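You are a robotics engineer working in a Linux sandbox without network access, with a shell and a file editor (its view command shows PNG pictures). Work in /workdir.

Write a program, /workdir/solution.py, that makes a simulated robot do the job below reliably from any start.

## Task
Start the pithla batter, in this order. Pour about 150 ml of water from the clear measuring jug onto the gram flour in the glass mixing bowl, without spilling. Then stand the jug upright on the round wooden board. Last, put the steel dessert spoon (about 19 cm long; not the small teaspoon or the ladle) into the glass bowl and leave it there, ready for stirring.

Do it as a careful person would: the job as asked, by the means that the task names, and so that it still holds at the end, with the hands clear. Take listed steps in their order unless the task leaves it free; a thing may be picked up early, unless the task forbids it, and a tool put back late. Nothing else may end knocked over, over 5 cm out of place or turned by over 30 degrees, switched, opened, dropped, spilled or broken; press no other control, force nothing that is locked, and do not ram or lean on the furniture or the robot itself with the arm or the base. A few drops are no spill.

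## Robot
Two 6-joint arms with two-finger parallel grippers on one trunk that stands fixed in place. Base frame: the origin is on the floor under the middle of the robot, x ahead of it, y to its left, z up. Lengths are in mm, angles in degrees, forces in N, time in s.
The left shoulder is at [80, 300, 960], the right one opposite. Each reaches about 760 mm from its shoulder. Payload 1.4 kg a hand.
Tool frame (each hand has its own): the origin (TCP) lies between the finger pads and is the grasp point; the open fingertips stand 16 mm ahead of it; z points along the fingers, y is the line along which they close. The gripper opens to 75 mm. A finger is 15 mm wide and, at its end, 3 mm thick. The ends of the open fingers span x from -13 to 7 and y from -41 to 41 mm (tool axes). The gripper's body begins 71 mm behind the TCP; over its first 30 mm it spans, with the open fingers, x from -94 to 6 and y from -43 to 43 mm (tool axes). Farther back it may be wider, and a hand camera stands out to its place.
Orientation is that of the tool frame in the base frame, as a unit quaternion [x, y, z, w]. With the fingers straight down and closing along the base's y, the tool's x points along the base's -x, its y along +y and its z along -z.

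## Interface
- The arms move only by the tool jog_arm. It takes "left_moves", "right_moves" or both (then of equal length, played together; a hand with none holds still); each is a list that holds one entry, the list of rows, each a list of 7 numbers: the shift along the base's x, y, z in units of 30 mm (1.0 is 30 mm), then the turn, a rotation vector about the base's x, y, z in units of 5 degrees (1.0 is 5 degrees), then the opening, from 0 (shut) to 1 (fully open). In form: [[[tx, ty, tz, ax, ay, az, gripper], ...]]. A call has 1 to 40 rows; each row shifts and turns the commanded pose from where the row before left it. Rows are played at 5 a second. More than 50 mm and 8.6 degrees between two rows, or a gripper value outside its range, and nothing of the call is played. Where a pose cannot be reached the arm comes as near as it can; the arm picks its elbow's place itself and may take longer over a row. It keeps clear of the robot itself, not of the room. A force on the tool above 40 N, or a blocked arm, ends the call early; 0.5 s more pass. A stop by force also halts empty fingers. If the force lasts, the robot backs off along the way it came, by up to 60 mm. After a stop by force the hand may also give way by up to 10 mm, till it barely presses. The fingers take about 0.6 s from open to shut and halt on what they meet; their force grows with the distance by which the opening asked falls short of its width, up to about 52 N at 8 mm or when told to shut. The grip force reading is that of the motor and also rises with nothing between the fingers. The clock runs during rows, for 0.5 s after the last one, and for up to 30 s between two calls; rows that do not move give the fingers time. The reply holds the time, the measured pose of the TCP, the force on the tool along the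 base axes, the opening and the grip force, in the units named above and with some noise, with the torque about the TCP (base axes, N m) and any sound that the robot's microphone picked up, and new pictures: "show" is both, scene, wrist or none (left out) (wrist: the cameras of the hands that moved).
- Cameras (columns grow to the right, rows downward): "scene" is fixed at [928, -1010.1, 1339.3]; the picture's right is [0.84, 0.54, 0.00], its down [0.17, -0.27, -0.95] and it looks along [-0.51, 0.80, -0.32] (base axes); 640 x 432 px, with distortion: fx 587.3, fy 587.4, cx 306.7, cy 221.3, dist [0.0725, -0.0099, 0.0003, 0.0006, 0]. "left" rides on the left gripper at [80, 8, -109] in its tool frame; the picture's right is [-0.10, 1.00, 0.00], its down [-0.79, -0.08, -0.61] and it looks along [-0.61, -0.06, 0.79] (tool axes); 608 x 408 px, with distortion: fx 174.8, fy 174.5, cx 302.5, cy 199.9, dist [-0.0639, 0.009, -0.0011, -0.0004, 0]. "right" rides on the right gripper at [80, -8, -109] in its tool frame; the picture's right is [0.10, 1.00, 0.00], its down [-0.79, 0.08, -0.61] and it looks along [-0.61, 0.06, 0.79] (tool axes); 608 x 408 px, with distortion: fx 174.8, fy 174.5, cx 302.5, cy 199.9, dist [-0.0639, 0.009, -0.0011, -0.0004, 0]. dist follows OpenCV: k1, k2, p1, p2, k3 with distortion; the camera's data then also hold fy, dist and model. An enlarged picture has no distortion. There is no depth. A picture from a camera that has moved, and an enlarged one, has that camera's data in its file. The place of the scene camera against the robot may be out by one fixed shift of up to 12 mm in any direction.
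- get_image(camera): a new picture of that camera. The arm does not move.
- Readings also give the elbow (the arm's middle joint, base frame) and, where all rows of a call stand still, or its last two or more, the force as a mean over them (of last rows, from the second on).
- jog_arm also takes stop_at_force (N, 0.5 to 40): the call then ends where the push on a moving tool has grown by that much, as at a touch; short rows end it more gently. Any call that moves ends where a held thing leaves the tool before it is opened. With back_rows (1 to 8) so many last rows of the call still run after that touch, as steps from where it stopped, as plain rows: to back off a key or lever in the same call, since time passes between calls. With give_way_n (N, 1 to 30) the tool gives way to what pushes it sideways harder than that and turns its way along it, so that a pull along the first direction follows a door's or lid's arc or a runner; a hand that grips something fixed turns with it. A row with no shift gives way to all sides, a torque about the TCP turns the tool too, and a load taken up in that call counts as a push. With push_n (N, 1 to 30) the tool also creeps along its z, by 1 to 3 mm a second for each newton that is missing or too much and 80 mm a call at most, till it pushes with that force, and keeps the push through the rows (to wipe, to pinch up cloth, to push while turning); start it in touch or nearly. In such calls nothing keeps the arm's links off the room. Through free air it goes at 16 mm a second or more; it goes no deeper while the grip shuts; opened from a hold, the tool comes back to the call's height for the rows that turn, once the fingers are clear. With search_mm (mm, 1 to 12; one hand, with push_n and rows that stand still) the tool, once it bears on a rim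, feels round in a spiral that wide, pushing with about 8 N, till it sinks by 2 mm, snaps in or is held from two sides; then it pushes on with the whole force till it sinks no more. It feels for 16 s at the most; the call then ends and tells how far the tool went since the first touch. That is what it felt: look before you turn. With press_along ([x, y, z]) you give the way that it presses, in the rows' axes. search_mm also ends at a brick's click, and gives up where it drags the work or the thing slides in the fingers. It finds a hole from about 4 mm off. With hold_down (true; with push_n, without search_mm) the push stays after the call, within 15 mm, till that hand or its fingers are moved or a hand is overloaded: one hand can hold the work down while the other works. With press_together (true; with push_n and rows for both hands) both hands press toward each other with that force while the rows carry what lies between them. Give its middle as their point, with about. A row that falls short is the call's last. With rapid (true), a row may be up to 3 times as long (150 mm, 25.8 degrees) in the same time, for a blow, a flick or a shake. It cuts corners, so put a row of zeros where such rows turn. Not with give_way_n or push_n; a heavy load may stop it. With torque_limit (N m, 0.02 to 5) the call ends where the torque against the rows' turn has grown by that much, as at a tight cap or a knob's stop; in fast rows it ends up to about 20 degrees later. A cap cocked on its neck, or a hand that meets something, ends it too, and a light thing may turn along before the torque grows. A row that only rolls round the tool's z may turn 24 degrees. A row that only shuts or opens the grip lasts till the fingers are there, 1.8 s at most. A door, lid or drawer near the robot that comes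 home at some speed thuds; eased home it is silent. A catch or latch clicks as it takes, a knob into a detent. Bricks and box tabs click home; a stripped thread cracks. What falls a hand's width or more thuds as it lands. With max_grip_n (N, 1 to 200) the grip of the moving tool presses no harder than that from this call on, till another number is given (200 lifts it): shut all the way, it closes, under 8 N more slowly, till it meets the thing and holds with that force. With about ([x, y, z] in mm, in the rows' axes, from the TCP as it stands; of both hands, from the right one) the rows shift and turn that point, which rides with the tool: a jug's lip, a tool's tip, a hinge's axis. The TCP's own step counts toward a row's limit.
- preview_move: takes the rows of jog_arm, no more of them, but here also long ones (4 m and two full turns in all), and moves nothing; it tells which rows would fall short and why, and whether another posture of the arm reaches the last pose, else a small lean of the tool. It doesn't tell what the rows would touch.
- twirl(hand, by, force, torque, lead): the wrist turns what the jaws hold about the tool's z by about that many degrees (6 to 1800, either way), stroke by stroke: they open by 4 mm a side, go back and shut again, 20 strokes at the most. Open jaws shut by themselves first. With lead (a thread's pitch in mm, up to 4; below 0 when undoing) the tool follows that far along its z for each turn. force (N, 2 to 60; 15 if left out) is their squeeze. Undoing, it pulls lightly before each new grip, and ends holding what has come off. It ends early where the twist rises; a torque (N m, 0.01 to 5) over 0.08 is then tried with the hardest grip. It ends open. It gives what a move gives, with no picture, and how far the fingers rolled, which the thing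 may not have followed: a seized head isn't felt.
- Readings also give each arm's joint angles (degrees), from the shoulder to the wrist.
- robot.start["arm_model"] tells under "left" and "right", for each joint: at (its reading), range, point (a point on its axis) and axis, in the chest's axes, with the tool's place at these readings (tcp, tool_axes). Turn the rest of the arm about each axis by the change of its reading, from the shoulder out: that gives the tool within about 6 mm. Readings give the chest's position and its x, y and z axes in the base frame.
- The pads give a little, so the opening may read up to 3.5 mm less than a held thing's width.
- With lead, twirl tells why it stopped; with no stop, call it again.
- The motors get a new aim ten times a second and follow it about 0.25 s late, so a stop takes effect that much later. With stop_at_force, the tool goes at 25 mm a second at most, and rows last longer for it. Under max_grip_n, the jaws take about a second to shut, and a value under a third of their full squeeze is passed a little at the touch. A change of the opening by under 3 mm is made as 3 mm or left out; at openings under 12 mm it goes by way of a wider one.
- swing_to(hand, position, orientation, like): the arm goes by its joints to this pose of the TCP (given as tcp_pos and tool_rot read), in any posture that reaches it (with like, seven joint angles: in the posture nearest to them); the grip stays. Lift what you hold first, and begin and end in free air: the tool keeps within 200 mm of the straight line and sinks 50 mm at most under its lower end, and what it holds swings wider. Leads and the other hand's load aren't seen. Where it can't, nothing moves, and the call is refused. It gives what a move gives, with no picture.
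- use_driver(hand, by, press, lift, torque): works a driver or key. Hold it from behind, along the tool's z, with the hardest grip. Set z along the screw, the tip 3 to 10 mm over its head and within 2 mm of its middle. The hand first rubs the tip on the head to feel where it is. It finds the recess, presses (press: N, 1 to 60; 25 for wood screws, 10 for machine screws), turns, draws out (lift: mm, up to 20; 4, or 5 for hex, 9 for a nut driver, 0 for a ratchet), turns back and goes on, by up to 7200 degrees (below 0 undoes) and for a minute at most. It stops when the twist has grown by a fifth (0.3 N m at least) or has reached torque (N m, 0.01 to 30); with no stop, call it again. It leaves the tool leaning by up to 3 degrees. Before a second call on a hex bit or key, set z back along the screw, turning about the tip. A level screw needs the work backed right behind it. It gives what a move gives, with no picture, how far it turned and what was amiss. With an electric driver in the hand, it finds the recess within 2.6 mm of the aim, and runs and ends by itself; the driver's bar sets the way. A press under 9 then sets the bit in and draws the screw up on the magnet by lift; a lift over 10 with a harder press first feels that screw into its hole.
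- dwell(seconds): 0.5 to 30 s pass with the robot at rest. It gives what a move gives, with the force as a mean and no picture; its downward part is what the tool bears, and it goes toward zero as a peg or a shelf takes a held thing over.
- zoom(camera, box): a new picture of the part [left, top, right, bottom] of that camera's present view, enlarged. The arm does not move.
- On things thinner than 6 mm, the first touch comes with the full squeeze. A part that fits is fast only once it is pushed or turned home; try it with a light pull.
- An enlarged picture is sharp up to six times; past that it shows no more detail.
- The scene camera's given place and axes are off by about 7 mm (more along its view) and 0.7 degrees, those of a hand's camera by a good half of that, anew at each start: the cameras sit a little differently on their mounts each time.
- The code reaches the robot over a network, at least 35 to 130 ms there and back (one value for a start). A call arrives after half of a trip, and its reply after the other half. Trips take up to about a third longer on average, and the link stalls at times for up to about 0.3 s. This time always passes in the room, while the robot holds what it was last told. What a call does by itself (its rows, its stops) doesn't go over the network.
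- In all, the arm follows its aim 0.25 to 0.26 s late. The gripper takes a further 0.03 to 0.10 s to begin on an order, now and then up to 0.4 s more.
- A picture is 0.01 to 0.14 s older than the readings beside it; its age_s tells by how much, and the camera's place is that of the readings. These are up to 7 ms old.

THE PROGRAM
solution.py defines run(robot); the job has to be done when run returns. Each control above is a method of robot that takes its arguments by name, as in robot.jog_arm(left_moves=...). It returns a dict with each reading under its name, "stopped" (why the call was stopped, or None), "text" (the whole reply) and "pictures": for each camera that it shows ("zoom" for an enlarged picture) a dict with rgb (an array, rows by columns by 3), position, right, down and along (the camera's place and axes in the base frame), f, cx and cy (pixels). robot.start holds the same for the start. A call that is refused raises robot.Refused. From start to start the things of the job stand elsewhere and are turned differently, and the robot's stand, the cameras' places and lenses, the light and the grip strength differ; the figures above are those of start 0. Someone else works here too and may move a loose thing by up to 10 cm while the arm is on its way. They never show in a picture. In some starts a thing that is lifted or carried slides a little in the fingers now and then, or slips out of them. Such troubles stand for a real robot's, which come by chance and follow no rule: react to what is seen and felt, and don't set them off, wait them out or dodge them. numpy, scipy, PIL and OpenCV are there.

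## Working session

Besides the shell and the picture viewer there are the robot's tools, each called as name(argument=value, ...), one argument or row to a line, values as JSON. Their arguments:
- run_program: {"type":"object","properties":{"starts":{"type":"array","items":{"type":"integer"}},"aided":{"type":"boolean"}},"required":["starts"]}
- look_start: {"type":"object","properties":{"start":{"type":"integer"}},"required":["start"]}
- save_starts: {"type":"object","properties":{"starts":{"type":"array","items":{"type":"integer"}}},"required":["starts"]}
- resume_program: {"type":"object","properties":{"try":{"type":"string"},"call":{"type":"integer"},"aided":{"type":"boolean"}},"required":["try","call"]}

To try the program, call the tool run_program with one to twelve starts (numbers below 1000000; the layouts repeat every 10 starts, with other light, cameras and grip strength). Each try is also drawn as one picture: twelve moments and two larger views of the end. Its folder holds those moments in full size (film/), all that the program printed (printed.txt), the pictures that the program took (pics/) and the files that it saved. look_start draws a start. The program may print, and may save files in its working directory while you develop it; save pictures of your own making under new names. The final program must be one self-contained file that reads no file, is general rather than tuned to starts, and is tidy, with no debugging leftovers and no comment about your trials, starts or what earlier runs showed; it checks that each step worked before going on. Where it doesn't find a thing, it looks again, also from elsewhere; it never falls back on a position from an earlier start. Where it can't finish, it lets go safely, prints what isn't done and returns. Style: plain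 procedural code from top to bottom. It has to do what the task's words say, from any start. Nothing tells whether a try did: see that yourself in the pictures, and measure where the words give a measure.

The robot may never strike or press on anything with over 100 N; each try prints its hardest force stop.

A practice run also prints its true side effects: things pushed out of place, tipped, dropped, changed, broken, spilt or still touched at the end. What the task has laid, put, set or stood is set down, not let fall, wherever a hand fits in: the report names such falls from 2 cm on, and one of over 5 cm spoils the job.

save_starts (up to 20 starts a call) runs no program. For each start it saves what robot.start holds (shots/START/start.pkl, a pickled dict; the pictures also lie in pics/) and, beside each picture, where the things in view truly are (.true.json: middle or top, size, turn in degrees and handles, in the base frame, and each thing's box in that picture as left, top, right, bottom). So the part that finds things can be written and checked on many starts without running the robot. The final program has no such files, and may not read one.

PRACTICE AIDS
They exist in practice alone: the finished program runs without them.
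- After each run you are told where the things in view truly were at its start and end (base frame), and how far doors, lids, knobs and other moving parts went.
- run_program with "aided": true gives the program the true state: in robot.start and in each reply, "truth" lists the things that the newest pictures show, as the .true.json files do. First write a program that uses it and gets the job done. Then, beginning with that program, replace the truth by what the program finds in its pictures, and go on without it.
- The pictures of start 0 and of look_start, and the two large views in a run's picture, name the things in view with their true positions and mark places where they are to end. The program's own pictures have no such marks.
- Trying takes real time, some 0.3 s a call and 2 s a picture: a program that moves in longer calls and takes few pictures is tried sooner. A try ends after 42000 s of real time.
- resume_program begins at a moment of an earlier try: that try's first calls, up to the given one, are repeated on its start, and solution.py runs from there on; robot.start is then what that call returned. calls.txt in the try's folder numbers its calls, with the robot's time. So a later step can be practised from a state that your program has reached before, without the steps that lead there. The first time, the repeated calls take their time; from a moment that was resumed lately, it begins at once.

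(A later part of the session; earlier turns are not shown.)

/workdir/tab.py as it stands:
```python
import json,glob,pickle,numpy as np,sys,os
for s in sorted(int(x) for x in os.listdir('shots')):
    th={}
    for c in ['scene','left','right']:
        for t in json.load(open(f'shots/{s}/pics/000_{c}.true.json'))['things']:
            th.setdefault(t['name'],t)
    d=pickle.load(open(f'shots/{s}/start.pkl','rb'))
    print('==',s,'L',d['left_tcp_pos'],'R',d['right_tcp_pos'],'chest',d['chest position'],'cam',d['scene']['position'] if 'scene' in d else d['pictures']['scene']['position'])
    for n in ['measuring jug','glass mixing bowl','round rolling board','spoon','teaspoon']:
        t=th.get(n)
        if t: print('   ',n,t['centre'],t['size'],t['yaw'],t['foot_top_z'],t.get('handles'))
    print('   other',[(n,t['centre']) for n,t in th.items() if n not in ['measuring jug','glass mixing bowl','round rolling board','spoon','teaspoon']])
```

View /workdir/pics/m_scene.png

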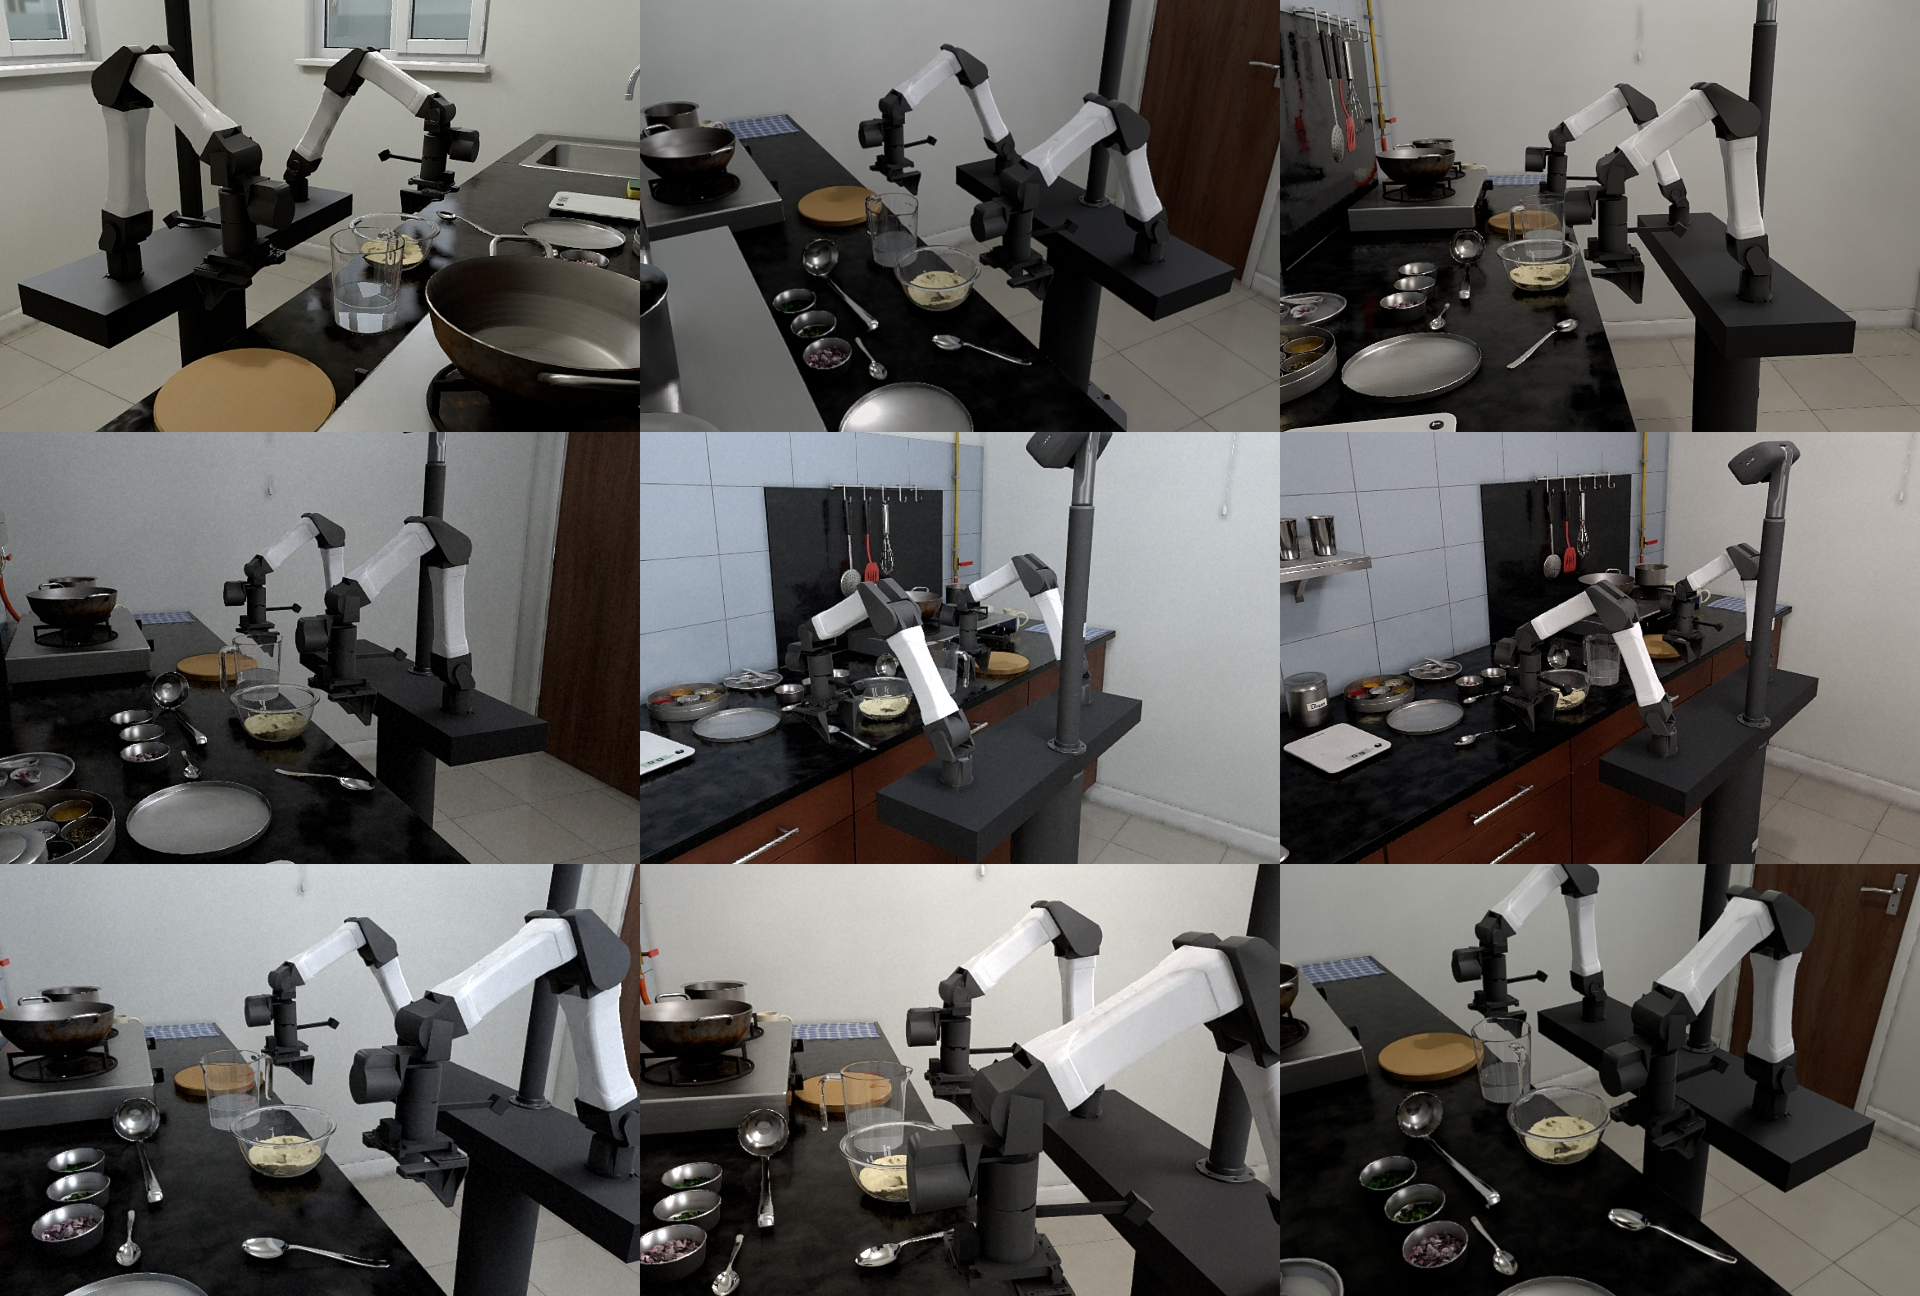

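```bash
cd /workdir
cat > solution.py <<'E'
import numpy as np, os, pickle, sys
def run(robot):
    print(os.getcwd(), os.listdir('.'), sys.version, os.path.exists('/workdir/tab.py'))
    s=robot.start
    print(s.keys())
    tr=s['truth']
    print(tr)
    things = tr['things'] if isinstance(tr,dict) and 'things' in tr else tr
    r=robot.get_image(camera='scene')
    print(r['text']); print(r.keys()); print(r.get('truth'))
    for t in r['truth']:
        if t['name'] in ('measuring jug','glass mixing bowl','spoon') and 'box' in t:
            b=t['box']; cx=(b[0]+b[2])/2; cy=(b[1]+b[3])/2; h=max(b[2]-b[0],b[3]-b[1])*0.6
            z=robot.zoom(camera='scene',box=[int(cx-h),int(cy-h),int(cx+h),int(cy+h)])
            print(z['text']); print({k:(v if k!='rgb' else v.shape) for k,v in z['pictures']['zoom'].items()})
E
```

```text
(no output)
```

run_program(
  starts=[8],
  aided=true,
)

```text
start 8: the program ran to its end; ended at 0 s after 1 calls; force stops 0; side effects: none; picture: runs/002_start8/film.png
truly, at the start (base frame, mm): measuring jug middle [524.0, -254.0, 922.0], turned -8.0 degrees; glass mixing bowl middle [493.0, -66.0, 890.0], turned 4.0 degrees; round rolling board middle [550.0, -539.0, 861.0], turned -22.0 degrees; spoon middle [490.0, 102.0, 859.0], turned 24.0 degrees; kitchen scale tare button middle [682.0, 477.0, 869.0], slid to -0.0 (shut 0.0, open 2.0); spice box lid middle [745.0, 286.0, 857.0], turned -90.0 degrees; teaspoon middle [728.0, 91.0, 857.0], turned 88.0 degrees; big burner knob middle [656.0, -490.0, 906.0], turned to 0.0 degrees (shut 0.0, open 170.0); top brown cabinet drawer middle [671.0, 550.0, 728.0], slid to 0.0 (shut 0.0, open 575.0); pot cupboard drawer middle [670.0, -190.0, 726.0], slid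 to 0.0 (shut 0.0, open 575.0); ladle middle [700.0, -124.0, 894.0], turned -86.0 degrees; kitchen scale middle [765.0, 536.0, 859.0], turned -87.0 degrees
truly, at the end (base frame, mm): measuring jug middle [524.0, -254.0, 922.0], turned -8.0 degrees; glass mixing bowl middle [493.0, -66.0, 890.0], turned 4.0 degrees; round rolling board middle [550.0, -539.0, 861.0], turned -22.0 degrees; spoon middle [490.0, 102.0, 859.0], turned 24.0 degrees; kitchen scale tare button middle [682.0, 477.0, 869.0], slid to -0.0 (shut 0.0, open 2.0); spice box lid middle [745.0, 286.0, 857.0], turned -90.0 degrees; teaspoon middle [728.0, 91.0, 857.0], turned 88.0 degrees; big burner knob middle [656.0, -490.0, 906.0], turned to 0.0 degrees (shut 0.0, open 170.0); top brown cabinet drawer middle [671.0, 550.0, 728.0], slid to 0.0 (shut 0.0, open 575.0); pot cupboard drawer middle [670.0, -190.0, 726.0], slid to 0.0 (shut 0.0, open 575.0); ladle middle [700.0, -124.0, 894.0], turned -86.0 degrees; kitchen scale middle [765.0, 536.0, 859.0], turned -87.0 degrees
truly, parts that move: kitchen scale tare button slides from 0 (shut) to 2 (open) mm: -0 at the start, -0 to -0 on the way, -0 at the end; big burner knob turns from 0 (shut) to 170 (open) degrees: 0 at the start, 0 to 0 on the way, 0 at the end; top brown cabinet drawer slides from 0 (shut) to 575 (open) mm: 0 at the start, 0 to 0 on the way, 0 at the end; pot cupboard drawer slides from 0 (shut) to 575 (open) mm: 0 at the start, 0 to 0 on the way, 0 at the end
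 'now': 0.0, 'shut_open': [0.0, 575.0]}, {'name': 'ladle', 'centre': [700.0, -124.0, 894.0], 'size': [309.0, 82.0, 87.0], 'yaw': -86.0, 'tilt': 0, 'foot_top_z': [850.0, 937.0], 'handles': [[697.0, -68.0, 867.0]]}, {'name': 'kitchen scale', 'centre': [765.0, 536.0, 859.0], 'size': [170.0, 220.0, 18.0], 'yaw': -87.0, 'tilt': 0, 'foot_top_z': [850.0, 868.0]}]
taken
dict_keys(['stopped', 'text', 'taken', 'truth', 'pictures'])
[{'name': 'measuring jug', 'centre': [524.0, -254.0, 922.0], 'size': [173.0, 120.0, 145.0], 'yaw': -8.0, 'tilt': 0, 'foot_top_z': [850.0, 995.0], 'handles': [[604.0, -265.0, 930.0]]}, {'name': 'glass mixing bowl', 'centre': [493.0, -66.0, 890.0], 'size': [184.0, 184.0, 81.0], 'yaw': 4.0, 'tilt': 0, 'foot_top_z': [850.0, 931.0]}, {'name': 'round rolling board', 'centre': [550.0, -539.0, 861.0], 'size': [230.0, 230.0, 22.0], 'yaw': -22.0, 'tilt': 0, 'foot_top_z': [850.0, 872.0]}, {'name': 'spoon', 'centre': [490.0, 102.0, 859.0], 'size': [189.0, 39.0, 18.0], 'yaw': 24.0, 'tilt': 0, 'foot_top_z': [850.0, 868.0], 'handles': [[466.0, 91.0, 858.0]]}, {'name': 'kitchen scale tare button', 'centre': [682.0, 477.0, 869.0], 'handles': [[682.0, 477.0, 871.0]], 'moves': 'slides', 'axis': [0.0, 0.0, -1.0], 'now': -0.0, 'shut_open': [0.0, 2.0]}, {'name': 'spice box lid', 'centre': [745.0, 286.0, 857.0], 'size': [210.0, 210.0, 14.0], 'yaw': -90.0, 'tilt': 0, 'foot_top_z': [850.0, 864.0]}, {'name': 'teaspoon', 'centre': [728.0, 91.0, 857.0], 'size': [140.0, 29.0, 14.0], 'yaw': 88.0, 'tilt': 0, 'foot_top_z': [850.0, 864.0], 'handles': [[727.0, 72.0, 857.0]]}, {'name': 'big burner knob', 'centre': [656.0, -490.0, 906.0], 'handles': [[648.0, -490.0, 906.0]], 'moves': 'turns', 'axis': [-1.0, 0.0, 0.0], 'pivot': [668.0, -490.0, 906.0], 'now': 0.0, 'shut_open': [0.0, 170.0]},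 {'name': 'top brown cabinet drawer', 'centre': [671.0, 550.0, 728.0], 'handles': [[381.0, 550.0, 747.0]], 'moves': 'slides', 'axis': [-1.0, 0.0, 0.0], 'now': 0.0, 'shut_open': [0.0, 575.0]}, {'name': 'pot cupboard drawer', 'centre': [670.0, -190.0, 726.0], 'handles': [[381.0, -190.0, 747.0]], 'moves': 'slides', 'axis': [-1.0, 0.0, 0.0], 'now': 0.0, 'shut_open': [0.0, 575.0]}, {'name': 'ladle', 'centre': [700.0, -124.0, 894.0], 'size': [309.0, 82.0, 87.0], 'yaw': -86.0, 'tilt': 0, 'foot_top_z': [850.0, 937.0], 'handles': [[697.0, -68.0, 867.0]]}, {'name': 'kitchen scale', 'centre': [765.0, 536.0, 859.0], 'size': [170.0, 220.0, 18.0], 'yaw': -87.0, 'tilt': 0, 'foot_top_z': [850.0, 868.0]}]
```

```bash
cd /workdir; ls -R runs/002_start8; head -c 600 runs/002_start8/printed.txt; cat runs/002_start8/calls.txt; ls runs
```

```text
runs/002_start8:
calls.txt
film
film.png
pics
printed.txt
solution.py

runs/002_start8/film:
00_0s.png
01_0s.png
02_0s.png
03_0s.png
04_0s.png
05_0s.png
06_0s.png
07_0s.png
08_0s.png
09_0s.png
10_0s.png
11_0s.png

runs/002_start8/pics:
000_left.json
000_left.png
000_right.json
000_right.png
000_scene.json
000_scene.png
001_scene.json
001_scene.png
/workdir/runs/002_start8 ['.link', 'solution.py', 'printed.txt', 'pics'] 3.13.15 (main, Aug  5 2026, 12:25:43) [GCC 15.3.0] True
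dict_keys(['stopped', 'text', 'time', 'left_tcp_pos', 'left_tool_rot', 'left_ft_force', 'left_wrist_torque', 'left_grip_width', 'left_gripper_force', 'left_joint angles', 'left_elbow', 'right_tcp_pos', 'right_tool_rot', 'right_ft_force', 'right_wrist_torque', 'right_grip_width', 'right_gripper_force', 'right_joint angles', 'right_elbow', 'chest position', 'chest axes', 'truth', 'pictures', 'arm_model'])
[{'name': 'measuring jug', 'centre': [524.0, -254.0, 922.0], 'si1 0.2 s get_image
002_start8
```

```bash
mkdir -p /workdir/dev; cd /workdir/dev; cat > kin.py <<'E'
import numpy as np
from scipy.spatial.transform import Rotation as Rot
def rv(v): return Rot.from_rotvec(v).as_matrix()
def Rx(a): return rv([np.radians(a),0,0])
def Ry(a): return rv([0,np.radians(a),0])
def Rz(a): return rv([0,0,np.radians(a)])
def tool(az,pitch,roll=0):
    """fingers point toward azimuth az, pitch below horizontal; roll about the fingers"""
    return Rz(az)@Ry(90+pitch)@Rz(roll)
def fk(model,q,chest=np.array([0,0,960.])):
    R=np.eye(3);p=np.zeros(3);pts=[];axs=[]
    for i in range(7):
        a=np.array(model['axis'][i]);c=np.array(model['point'][i])
        pts.append(R@c+p+chest);axs.append(R@a)
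        if np.linalg.norm(a)<.5: continue
        Ri=rv(a/np.linalg.norm(a)*np.radians(q[i]-model['at'][i]))
        p=p+R@(c-Ri@c);R=R@Ri
    T=Rot.from_matrix(np.array(model['tool_axes']).T).as_matrix()
    return R@np.array(model['tcp'])+p+chest,R@T,np.array(pts),np.array(axs)
L1=264.0;L2=252.2;L3=73.8;L4=166.6;OFF=43.2
LIM=np.array([[-148,173],[-88,118],[2,175],[-88,88],[2,178],[-118,118]],float)
def ik(hand,p,R):
    """returns q(6), margin (deg; negative = unreachable)"""
    s=1 if hand=='left' else -1
    W=p-OFF*R[:,0]-L4*R[:,2]
    dx,dy=W[0]-60,W[1]-300*s
    az=np.arctan2(dy,dx);u=np.array([np.cos(az),np.sin(az),0]);n=np.array([-u[1],u[0],0])
    z=R[:,2];side=np.arcsin(np.clip(z@n,-1,1));pit=np.arctan2(-z[2],z@u)
    r=np.hypot(dx,dy)-20-L3*np.cos(pit);h=W[2]-960+L3*np.sin(pit)
    D=np.hypot(r,h);c=(D*D-L1*L1-L2*L2)/(2*L1*L2)
    if c>1: return None,-(D-L1-L2)-1
    bend=np.arccos(max(c,-1))
    a1=np.arctan2(r,h)-np.arctan2(L2*np.sin(bend),L1+L2*np.cos(bend))
    q2=np.degrees(a1);q3=np.degrees(bend)+13.76;q4=np.degrees(pit)+90-q2-q3
    d=np.cos(pit)*u-np.sin(pit)*np.array([0,0,1.]);x0=np.cross(n,d);y0=np.cross(z,x0)
    roll=np.degrees(np.arctan2(R[:,0]@y0,R[:,0]@x0))
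    q=np.array([-s*np.degrees(az),q2,q3,q4,90+s*np.degrees(side),-s*roll])
    m=min(np.min(q-LIM[:,0]),np.min(LIM[:,1]-q),np.degrees(bend))
    return q,m
if __name__=='__main__':
    import pickle
    d=pickle.load(open('../shots/5/start.pkl','rb'))
    rng=np.random.default_rng(0)
    for hand in ['left','right']:
        for k in range(4):
            q=np.array([rng.uniform(-50,50),rng.uniform(0,50),0,rng.uniform(40,120),rng.uniform(-60,60),rng.uniform(30,150),rng.uniform(-100,100)])
            p,R,_,_=fk(d['arm_model'][hand],q)
            print(hand,np.round(np.delete(q,2),1),np.round(ik(hand,p,R)[0]-np.delete(q,2),2))
    print(tool(0,90).round(2))
E
python3 kin.py
```

```text
left [ 13.7  13.5  43.3 -58.  127.6  82.6] [ 0.17  0.24 -0.47  0.1  -0.   -0.23]
left [ 10.7  36.5  83.5  52.2 127.9 -99.5] [-0.04 -0.02 -0.09  0.07 -0.   -0.06]
left [ 35.7   1.7  98.4 -38.9 133.6   8.3] [ 0.05  0.07  0.06 -0.16  0.05 -0.04]
left [-20.   21.1  42.3 -45.1 110.5  29.4] [ 0.07  0.18 -0.23  0.02  0.03 -0.08]
right [ 11.5  19.2 119.8  57.7 112.3  30.1] [ 0.09 -0.12  0.15 -0.01 -0.03  0.1 ]
right [ 18.8  19.4  50.8  26.6  93.  -38. ] [-0.07 -0.17  0.41 -0.25 -0.07 -0.  ]
right [ -1.4  44.5 114.7 -17.1  98.6 -35.6] [-0.06 -0.01  0.16 -0.17 -0.04 -0.04]
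right [ 9.4 16.9 71.3 46.8 57.3 24.6] [ 0.02 -0.19  0.33 -0.16  0.02  0.03]
[[-1.  0.  0.]
 [ 0.  1.  0.]
 [-0.  0. -1.]]
```

```bash
cd /workdir/dev; cat > lib.py <<'E'
import numpy as np, pickle, cv2
from kin import *
class Arm:
    def __init__(s,robot,hand):
        s.robot=robot;s.hand=hand;s.r=robot.start
        s.p,s.R=s.meas();s.g=1.0
    def meas(s):
        return np.array(s.r[s.hand+'_tcp_pos'],float),Rot.from_quat(s.r[s.hand+'_tool_rot']).as_matrix()
    def q(s): return np.array(s.r[s.hand+'_joint angles'])
    def path(s,poses,g=None,hold=0,**kw):
        if g is not None: s.g=g
        rows=[];p,R=s.p,s.R
        for P,Q in poses:
            rows.append([*((P-p)/30),*(np.degrees(Rot.from_matrix(Q@R.T).as_rotvec())/5),s.g]);p,R=P,Q
        rows+=[[0,0,0,0,0,0,s.g]]*hold
        for i in range(0,len(rows),40):
            s.r=s.robot.jog_arm(**{s.hand+'_moves':[[[float(x) for x in r] for r in rows[i:i+40]]]},**kw)
            if s.r['stopped']:
                print('STOPPED',s.r['stopped']);s.p,s.R=s.meas();return s.r
        s.p,s.R=p,R
        return s.r
    def go(s,P=None,Q=None,g=None,step=30,turn=6,hold=0,**kw):
        P=s.p if P is None else np.array(P,float);Q=s.R if Q is None else Q
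        w=Rot.from_matrix(Q@s.R.T).as_rotvec()
        n=int(max(1,np.ceil(np.linalg.norm(P-s.p)/step),np.ceil(np.degrees(np.linalg.norm(w))/turn)))
        return s.path([(s.p+(P-s.p)*k/n,rv(w*k/n)@s.R) for k in range(1,n+1)],g,hold,**kw)
    def err(s):
        p,R=s.meas()
        return (p-s.p).round(1),np.degrees(Rot.from_matrix(R@s.R.T).as_rotvec()).round(1)
def proj(c,P):
    d=np.atleast_2d(P)-c['position'];z=d@c['along'];x=d@c['right']/z;y=d@c['down']/z
    k=c.get('dist')
    if k is not None:
        r2=x*x+y*y;f=1+k[0]*r2+k[1]*r2*r2+k[4]*r2**3
        x,y=x*f+2*k[2]*x*y+k[3]*(r2+2*x*x),y*f+k[2]*(r2+2*y*y)+2*k[3]*x*y
    return np.stack([c['f']*x+c['cx'],c.get('fy',c['f'])*y+c['cy']],-1)
def thing(r,name):
    for t in r['truth']:
        if t['name']==name: return t
def zoom_at(robot,cam,c,P,rad):
    P=np.array(P,float)
    uv=proj(c,P)[0];h=rad*c['f']/np.linalg.norm(P-c['position'])
    H,W=c['rgb'].shape[:2];w=h*W/H
    box=[max(0,uv[0]-w),max(0,uv[1]-h),min(W,uv[0]+w),min(H,uv[1]+h)]
    return robot.zoom(camera=cam,box=[int(b) for b in box])
E
cat > /workdir/solution.py <<'E'
import sys; sys.path.insert(0,'/workdir/dev')
from lib import *
def run(robot):
    s=robot.start
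    J=np.array(thing(s,'measuring jug')['centre']);B=np.array(thing(s,'glass mixing bowl')['centre'])
    sc=s['pictures']['scene']
    z=zoom_at(robot,'scene',sc,J,110);print(z['text'],{k:(v if k!='rgb' else v.shape) for k,v in z['pictures']['zoom'].items()})
    a=Arm(robot,'right')
    a.go(a.p+[0,0,100]);print(a.r['text']);print(a.err())
    a.go(None,hold=3);print(a.err())
    for P,Q in [([330,-330,1000],tool(20,55)),([420,-420,960],tool(50,45)),([470,-270,1080],tool(10,75))]:
        print(ik('right',np.array(P),Q))
        r=a.go(P,Q,hold=2,show='both');print(a.err(),a.q(),r['right_ft_force'])
        c=r['pictures']['right']
        z=zoom_at(robot,'right',c,J,110);print(z['text'],{k:(v if k!='rgb' else v.shape) for k,v in z['pictures']['zoom'].items()})
E
```

```text
(no output)
```

run_program(
  starts=[8],
  aided=true,
)

```text
start 8: the program ran to its end; ended at 10 s after 9 calls; force stops 0; side effects: none; picture: runs/003_start8/film.png
truly, at the start (base frame, mm): measuring jug middle [524.0, -254.0, 922.0], turned -8.0 degrees; glass mixing bowl middle [493.0, -66.0, 890.0], turned 4.0 degrees; round rolling board middle [550.0, -539.0, 861.0], turned -22.0 degrees; spoon middle [490.0, 102.0, 859.0], turned 24.0 degrees; kitchen scale tare button middle [682.0, 477.0, 869.0], slid to -0.0 (shut 0.0, open 2.0); spice box lid middle [745.0, 286.0, 857.0], turned -90.0 degrees; teaspoon middle [728.0, 91.0, 857.0], turned 88.0 degrees; big burner knob middle [656.0, -490.0, 906.0], turned to 0.0 degrees (shut 0.0, open 170.0); top brown cabinet drawer middle [671.0, 550.0, 728.0], slid to 0.0 (shut 0.0, open 575.0); pot cupboard drawer middle [670.0, -190.0, 726.0], slid to 0.0 (shut 0.0, open 575.0); ladle middle [700.0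, -124.0, 894.0], turned -86.0 degrees; kitchen scale middle [765.0, 536.0, 859.0], turned -87.0 degrees
truly, at the end (base frame, mm): measuring jug middle [524.0, -254.0, 922.0], turned -8.0 degrees; glass mixing bowl middle [493.0, -66.0, 890.0], turned 4.0 degrees; round rolling board middle [550.0, -539.0, 861.0], turned -22.0 degrees; spoon middle [490.0, 102.0, 859.0], turned 24.0 degrees; ladle middle [700.0, -124.0, 894.0], turned -86.0 degrees; big burner knob middle [656.0, -490.0, 906.0], turned to 0.0 degrees (shut 0.0, open 170.0); kitchen scale tare button middle [682.0, 477.0, 869.0], slid to -0.0 (shut 0.0, open 2.0); spice box lid middle [745.0, 286.0, 857.0], turned -90.0 degrees; teaspoon middle [728.0, 91.0, 857.0], turned 88.0 degrees; top brown cabinet drawer middle [671.0, 550.0, 728.0], slid to 0.0 (shut 0.0, open 575.0); pot cupboard drawer middle [670.0, -190.0, 726.0], slid to 0.0 (shut 0.0, open 575.0); steel kadai pan middle [845.0, -490.0, 1036.0], turned -65.0 degrees; chopped coriander bowl middle [805.0, -114.0, 868.0], turned -90.0 degrees; kitchen scale middle [765.0, 536.0, 859.0], turned -87.0 degrees; big burner pan support middle [845.0, -490.0, 964.0], turned -90.0 degrees
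truly, parts that move: kitchen scale tare button slides from 0 (shut) to 2 (open) mm: -0 at the start, -0 to -0 on the way, -0 at the end; big burner knob turns from 0 (shut) to 170 (open) degrees: 0 at the start, 0 to 0 on the way, 0 at the end; top brown cabinet drawer slides from 0 (shut) to 575 (open) mm: 0 at the start, 0 to 0 on the way, 0 at the end; pot cupboard drawer slides from 0 (shut) to 575 (open) mm: 0 at the start, 0 to 0 on the way, 0 at the end
70.3, 'cx': 598.2, 'cy': 87.7, 'age_s': 0.098, 'rgb': (435, 640, 3)}
time: 1.6
left_tcp_pos: [397.5, 300.2, 884.8]
left_tool_rot: [0.003, 1.0, 0.0, 0.002]
left_ft_force: [0.0, -0.2, -1.2]
left_wrist_torque: [-0.03, 0.02, 0.01]
left_grip_width: 75.0
left_gripper_force: 0.0
left_joint angles: [0.1, 26.7, 0.0, 93.3, 59.8, 90.0, -0.3]
left_elbow: [198.9, 300.0, 1196.1]
right_tcp_pos: [303.9, -299.9, 979.9]
right_tool_rot: [-0.004, 1.0, -0.003, -0.004]
right_ft_force: [-0.1, 1.1, -2.9]
right_wrist_torque: [0.01, -0.04, -0.06]
right_grip_width: 75.0
right_gripper_force: 0.0
right_joint angles: [0.3, 3.9, 0.0, 100.7, 76.0, 90.3, -0.3]
right_elbow: [97.9, -300.0, 1223.1]
right joints allow a turn about the tool's z of: [120.0, -120.0]
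chest position: [0.1, -0.0, 960.0]
chest axes: [[1.0, 0.0, 0.0], [0.0, 1.0, 0.0], [0.0, 0.0, 1.0]]
(array([-2.5, -0.1, -4.1]), array([-0. ,  0.6, -0.1]))
(array([-2.4, -0.1, -4. ]), array([-0. ,  0.6, -0.1]))
(array([-13.33053142, -19.82855483, 119.81434612,  49.68513694,
        71.62940819, -28.3116747 ]), np.float64(38.31486305895454))
(array([-0.7,  0.5,  0.2]), array([-0.2,  0.2, -0.1])) [-13.1 -19.7   0.  119.5  50.   71.9 -28. ] [2.4, -1.1, 1.2]
3.71 times; it has an f, cx and cy of its own {'position': array([ 212.2, -379.6, 1044.7]), 'right': array([-0.4136,  0.9088, -0.0551]), 'down': array([0.2549, 0.1737, 0.9512]), 'along': array([ 0.874 ,  0.3794, -0.3036]), 'f': 648.5, 'cx': 321.2, 'cy': 234.5, 'age_s': 0.108, 'rgb': (410, 608, 3)}
(array([-31.5828506 ,  16.69457666,  94.24033632,  60.73732412,
        45.61388096, -78.18053679]), np.float64(27.2626758820345))
(array([-2.4,  0.9, -0.8]), array([-0.5,  0.3, -0.1])) [-31.3  16.    0.   95.   60.4  46.2 -77.9] [-3.1, 3.0, -1.1]
3.43 times; it has an f, cx and cy of its own {'position': array([ 338.1, -525.2,  981.3]), 'right': array([-0.8063,  0.5873, -0.0706]), 'down': array([0.0252, 0.1534, 0.9879]), 'along': array([ 0.5909,  0.7948, -0.1385]), 'f': 600.4, 'cx': 280.1, 'cy': 229.0, 'age_s': 0.092, 'rgb': (410, 608, 3)}
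(None, np.float64(-3.9252592445563437))
(array([ -4.7, -17.2, -10.3]), array([ 1.9, -3.5,  4.6])) [  1.   29.7   0.   45.1  87.1  84.7 -12.6] [-6.0, -1.5, -4.2]
2.89 times; it has an f, cx and cy of its own {'position': array([ 360.8, -322.9, 1147.7]), 'right': array([-0.3392,  0.9406, -0.014 ]), 'down': array([0.5144, 0.1979, 0.8345]), 'along': array([ 0.7876,  0.2758, -0.551 ]), 'f': 504.6, 'cx': 279.7, 'cy': 381.7, 'age_s': 0.098, 'rgb': (410, 608, 3)}
```

```bash
cd /workdir; ls runs/003_start8/pics; cat > dev/mont.py <<'E'
import sys
from PIL import Image, ImageDraw
out=sys.argv[1];cols=int(sys.argv[2]);fs=sys.argv[3:]
sc=1.0
if fs[0].startswith('x'): sc=float(fs[0][1:]);fs=fs[1:]
ims=[Image.open(f).convert('RGB') for f in fs]
ims=[i.resize((int(i.width*sc),int(i.height*sc)),Image.LANCZOS) if sc!=1 else i for i in ims]
w=max(i.width for i in ims);h=max(i.height for i in ims)
M=Image.new('RGB',(w*cols,h*((len(ims)+cols-1)//cols)))
for k,(i,f) in enumerate(zip(ims,fs)):
    ImageDraw.Draw(i).text((2,2),'/'.join(f.split('/')[-3:]).replace('/pics','')[-34:],fill=(255,255,0))
    M.paste(i,(w*(k%cols),h*(k//cols)))
M.save('/workdir/pics/'+out)
E
cd runs/003_start8/pics; python3 /workdir/dev/mont.py m.png 2 *zoom*.png  $(ls *right.png | tail -3 | head -2)
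```

```text
000_left.json
000_left.png
000_right.json
000_right.png
000_scene.json
000_scene.png
001_zoom.json
001_zoom.png
004_right.json
004_right.png
004_scene.json
004_scene.png
005_zoom.json
005_zoom.png
006_right.json
006_right.png
006_scene.json
006_scene.png
007_zoom.json
007_zoom.png
008_right.json
008_right.png
008_scene.json
008_scene.png
009_zoom.json
009_zoom.png
```

View /workdir/pics/m.png

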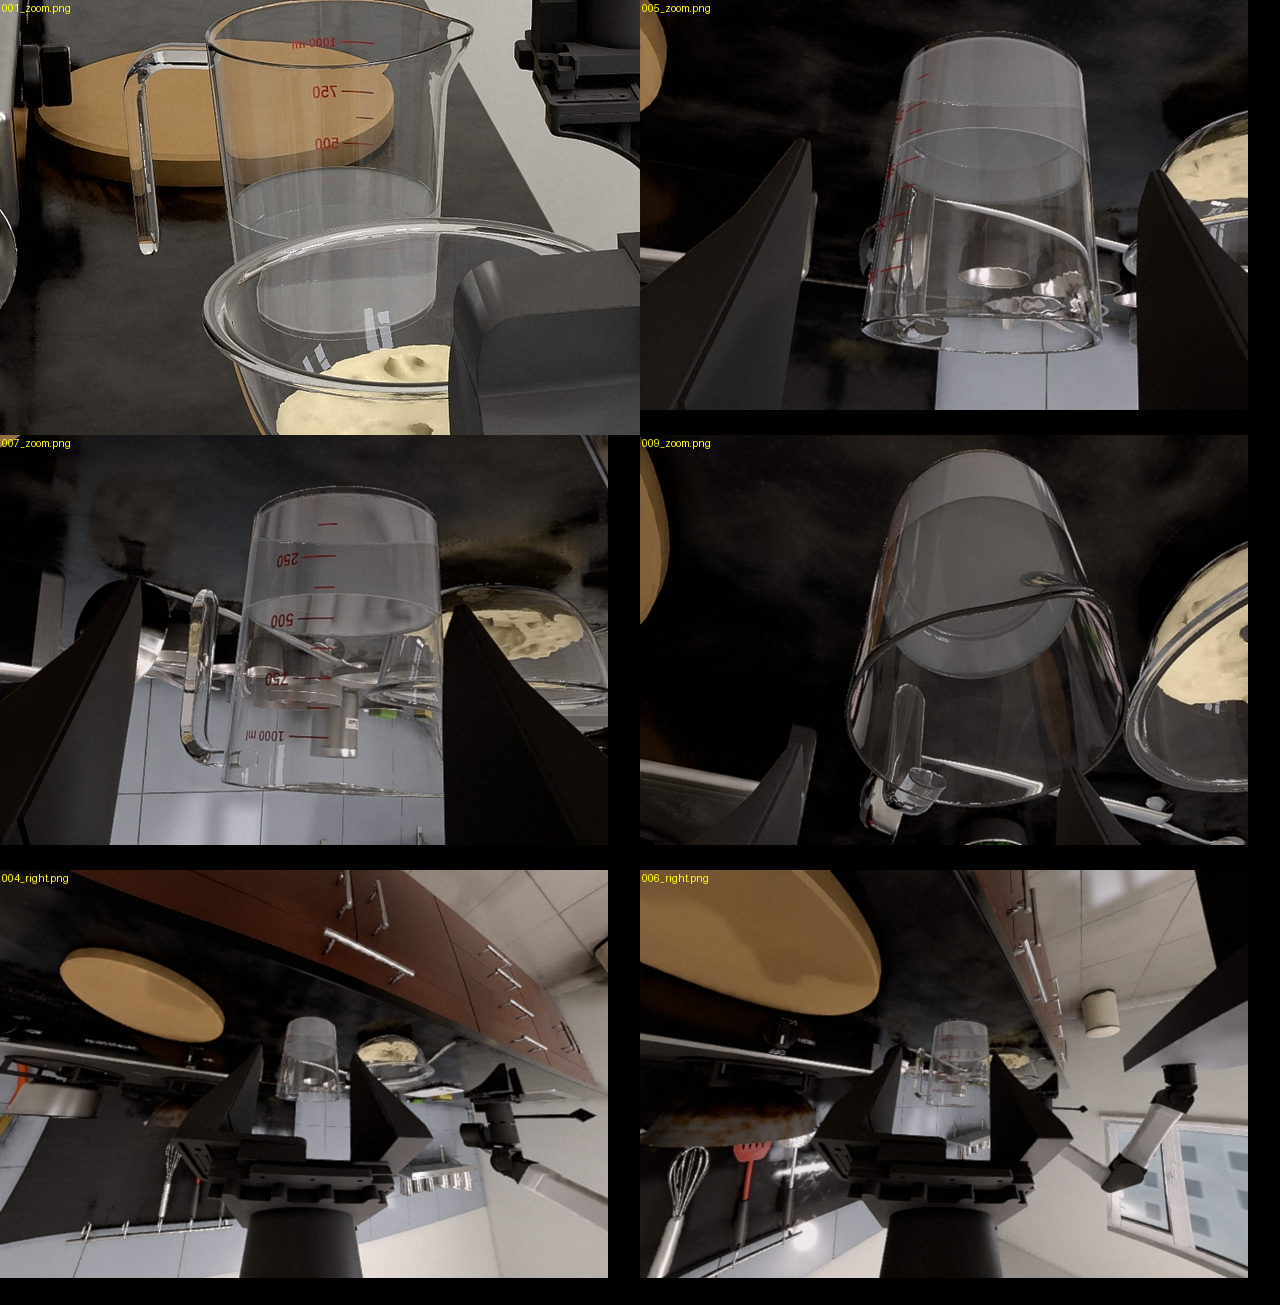

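```bash
cat > /workdir/solution.py <<'E'
import sys; sys.path.insert(0,'/workdir/dev')
from lib import *
def run(robot):
    s=robot.start
    sc=s['pictures']['scene']
    a=Arm(robot,'left')
    a.go(a.p+[0,0,120])
    P=np.array([420,520,1080.])
    d=sc['position']-P;d/=np.linalg.norm(d);print(d)
    # y axis toward the camera
    y=d;z=np.array([0.6,-0.3,-1.]);z-=y*(z@y);z/=np.linalg.norm(z);Q=np.stack([np.cross(y,z),y,z],1)
    for Q,g in [(Q,0.0),(Q,1.0)]:
        print(ik('left',P,Q))
        a.go(P,Q,g=g,hold=4);print(a.err())
        zoom_at(robot,'scene',sc,P-Q[:,2]*70,130)
    x=-d;z=np.array([0.6,-0.3,-1.]);z-=x*(z@x);z/=np.linalg.norm(z);Q=np.stack([x,np.cross(z,x),z],1)
    for Q,g in [(Q,0.0),(Q,0.5)]:
        print(ik('left',P,Q))
        a.go(P,Q,g=g,hold=4);print(a.err())
        zoom_at(robot,'scene',sc,P-Q[:,2]*70,130)
E
cat > /workdir/dev/last.sh <<'E'
ls -d /workdir/runs/* | sort | tail -${1:-1}
E
```

```text
(no output)
```

run_program(
  starts=[6],
)

```text
start 6: the program ran to its end; ended at 15 s after 9 calls; force stops 0; side effects: none; picture: runs/004_start6/film.png
truly, at the start (base frame, mm): measuring jug middle [601.0, -129.0, 922.0], turned -158.0 degrees; glass mixing bowl middle [570.0, 99.0, 890.0], turned -21.0 degrees; round rolling board middle [599.0, -405.0, 861.0], turned 146.0 degrees; spoon middle [606.0, 358.0, 859.0], turned -26.0 degrees; big burner knob middle [756.0, -340.0, 906.0], turned to 0.0 degrees (shut 0.0, open 170.0); teaspoon middle [828.0, 234.0, 857.0], turned 88.0 degrees
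truly, at the end (base frame, mm): measuring jug middle [601.0, -129.0, 922.0], turned -158.0 degrees; glass mixing bowl middle [570.0, 99.0, 890.0], turned -21.0 degrees; round rolling board middle [599.0, -405.0, 861.0], turned 146.0 degrees; spoon middle [606.0, 358.0, 859.0], turned -26.0 degrees; big burner knob middle [756.0, -340.0, 906.0], turned to 0.0 degrees (shut 0.0, open 170.0); kitchen scale tare button middle [782.0, 620.0, 869.0], slid to -0.0 (shut 0.0, open 2.0)
truly, parts that move: big burner knob turns from 0 (shut) to 170 (open) degrees: 0 at the start, 0 to 0 on the way, 0 at the end; kitchen scale tare button slides from 0 (shut) to 2 (open) mm: -0 at the start, -0 to -0 on the way, -0 at the end
[0.66577164 0.65952371 0.34896504]
(array([-37.45982644,  15.060971  ,  68.75632866,  71.75774237,
        60.66061954, -82.1812006 ]), np.float64(16.24225762688245))
(array([-1.1,  0.4,  0.2]), array([ 0.3, -0.1,  0. ]))
(array([-37.45982644,  15.060971  ,  68.75632866,  71.75774237,
        60.66061954, -82.1812006 ]), np.float64(16.24225762688245))
(array([-0.7, -0.2,  0. ]), array([ 0.4, -0. , -0.1]))
(array([-43.52003814,  28.38591907,  51.04785145,  79.43799625,
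        58.31164249,   1.33245789]), np.float64(8.562003745769019))
(array([-0.9, -0.9,  1.3]), array([ 0.7, -0.1, -0.5]))
(array([-43.52003814,  28.38591907,  51.04785145,  79.43799625,
        58.31164249,   1.33245789]), np.float64(8.562003745769019))
(array([-0.8, -0.6,  0. ]), array([ 0.3, -0. , -0.2]))
```

```bash
cd $(sh /workdir/dev/last.sh)/pics; python3 /workdir/dev/mont.py m.png 2 *zoom*.png; cat *zoom.json
```

```text
{"position": [782.3, 878.9, 1269.9], "right": [-0.9462, 0.3236, 0.0], "down": [0.1016, 0.297, -0.9494], "along": [-0.3072, -0.8984, -0.3139], "f": 924.6, "cx": 42.1, "cy": 250.5, "age_s": 0.085}{"position": [782.3, 878.9, 1269.9], "right": [-0.9462, 0.3236, 0.0], "down": [0.1016, 0.297, -0.9494], "along": [-0.3072, -0.8984, -0.3139], "f": 924.6, "cx": 42.1, "cy": 250.5, "age_s": 0.091}{"position": [782.3, 878.9, 1269.9], "right": [-0.9462, 0.3236, 0.0], "down": [0.1016, 0.297, -0.9494], "along": [-0.3072, -0.8984, -0.3139], "f": 924.6, "cx": 42.1, "cy": 250.5, "age_s": 0.083}{"position": [782.3, 878.9, 1269.9], "right": [-0.9462, 0.3236, 0.0], "down": [0.1016, 0.297, -0.9494], "along": [-0.3072, -0.8984, -0.3139], "f": 924.6, "cx": 42.1, "cy": 250.5, "age_s": 0.062}
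```

View /workdir/pics/m.png

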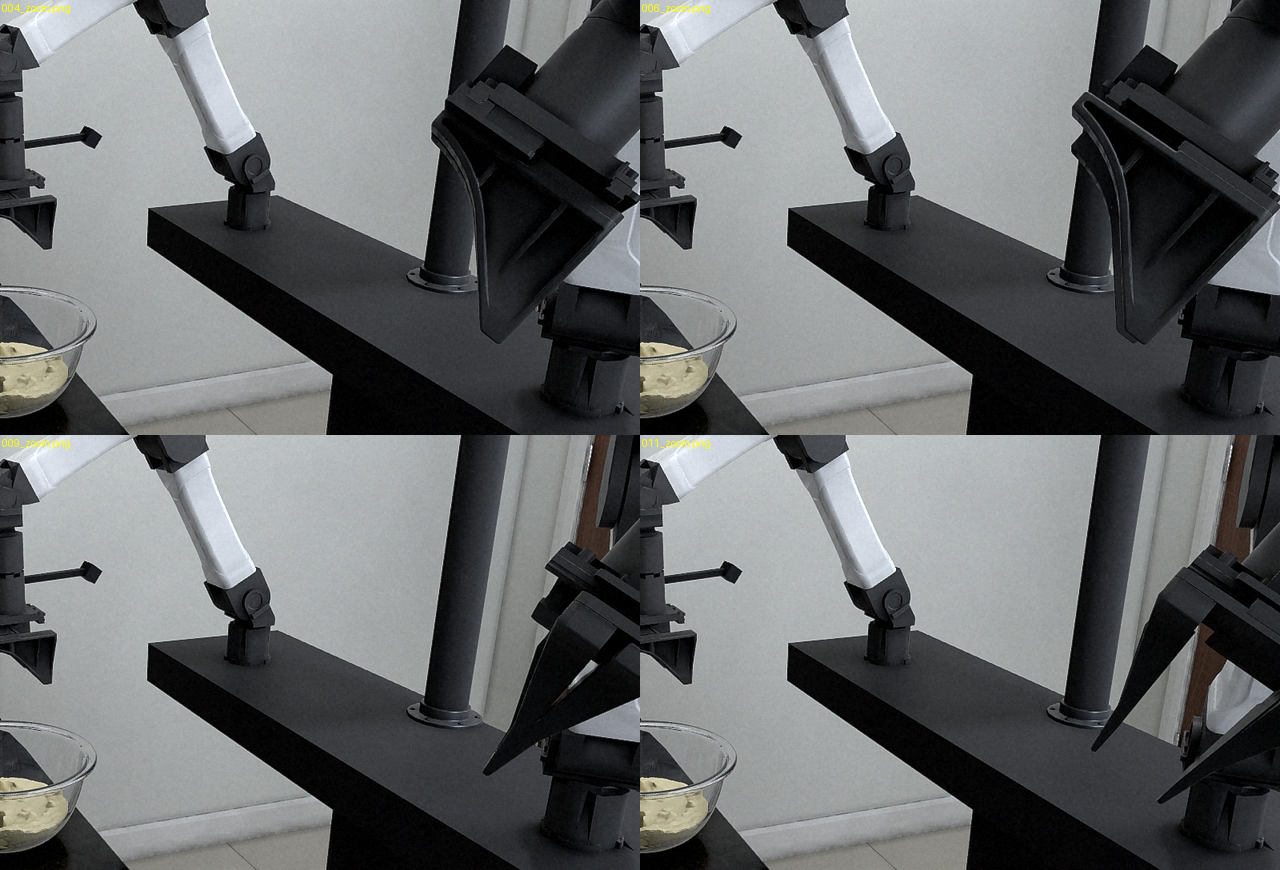

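```bash
cat > /workdir/solution.py <<'E'
import sys; sys.path.insert(0,'/workdir/dev')
from lib import *
def run(robot):
    s=robot.start
    J=np.array(thing(s,'measuring jug')['centre']);B=np.array(thing(s,'glass mixing bowl')['centre'])
    sc=s['pictures']['scene']
    robot.jog_arm(left_moves=[[[-.5,0.5,1,0,0,0,1]]*5],right_moves=[[[-.5,-.5,1,0,0,0,1]]*5])
    zoom_at(robot,'scene',sc,J,105)
E
```

```text
(no output)
```

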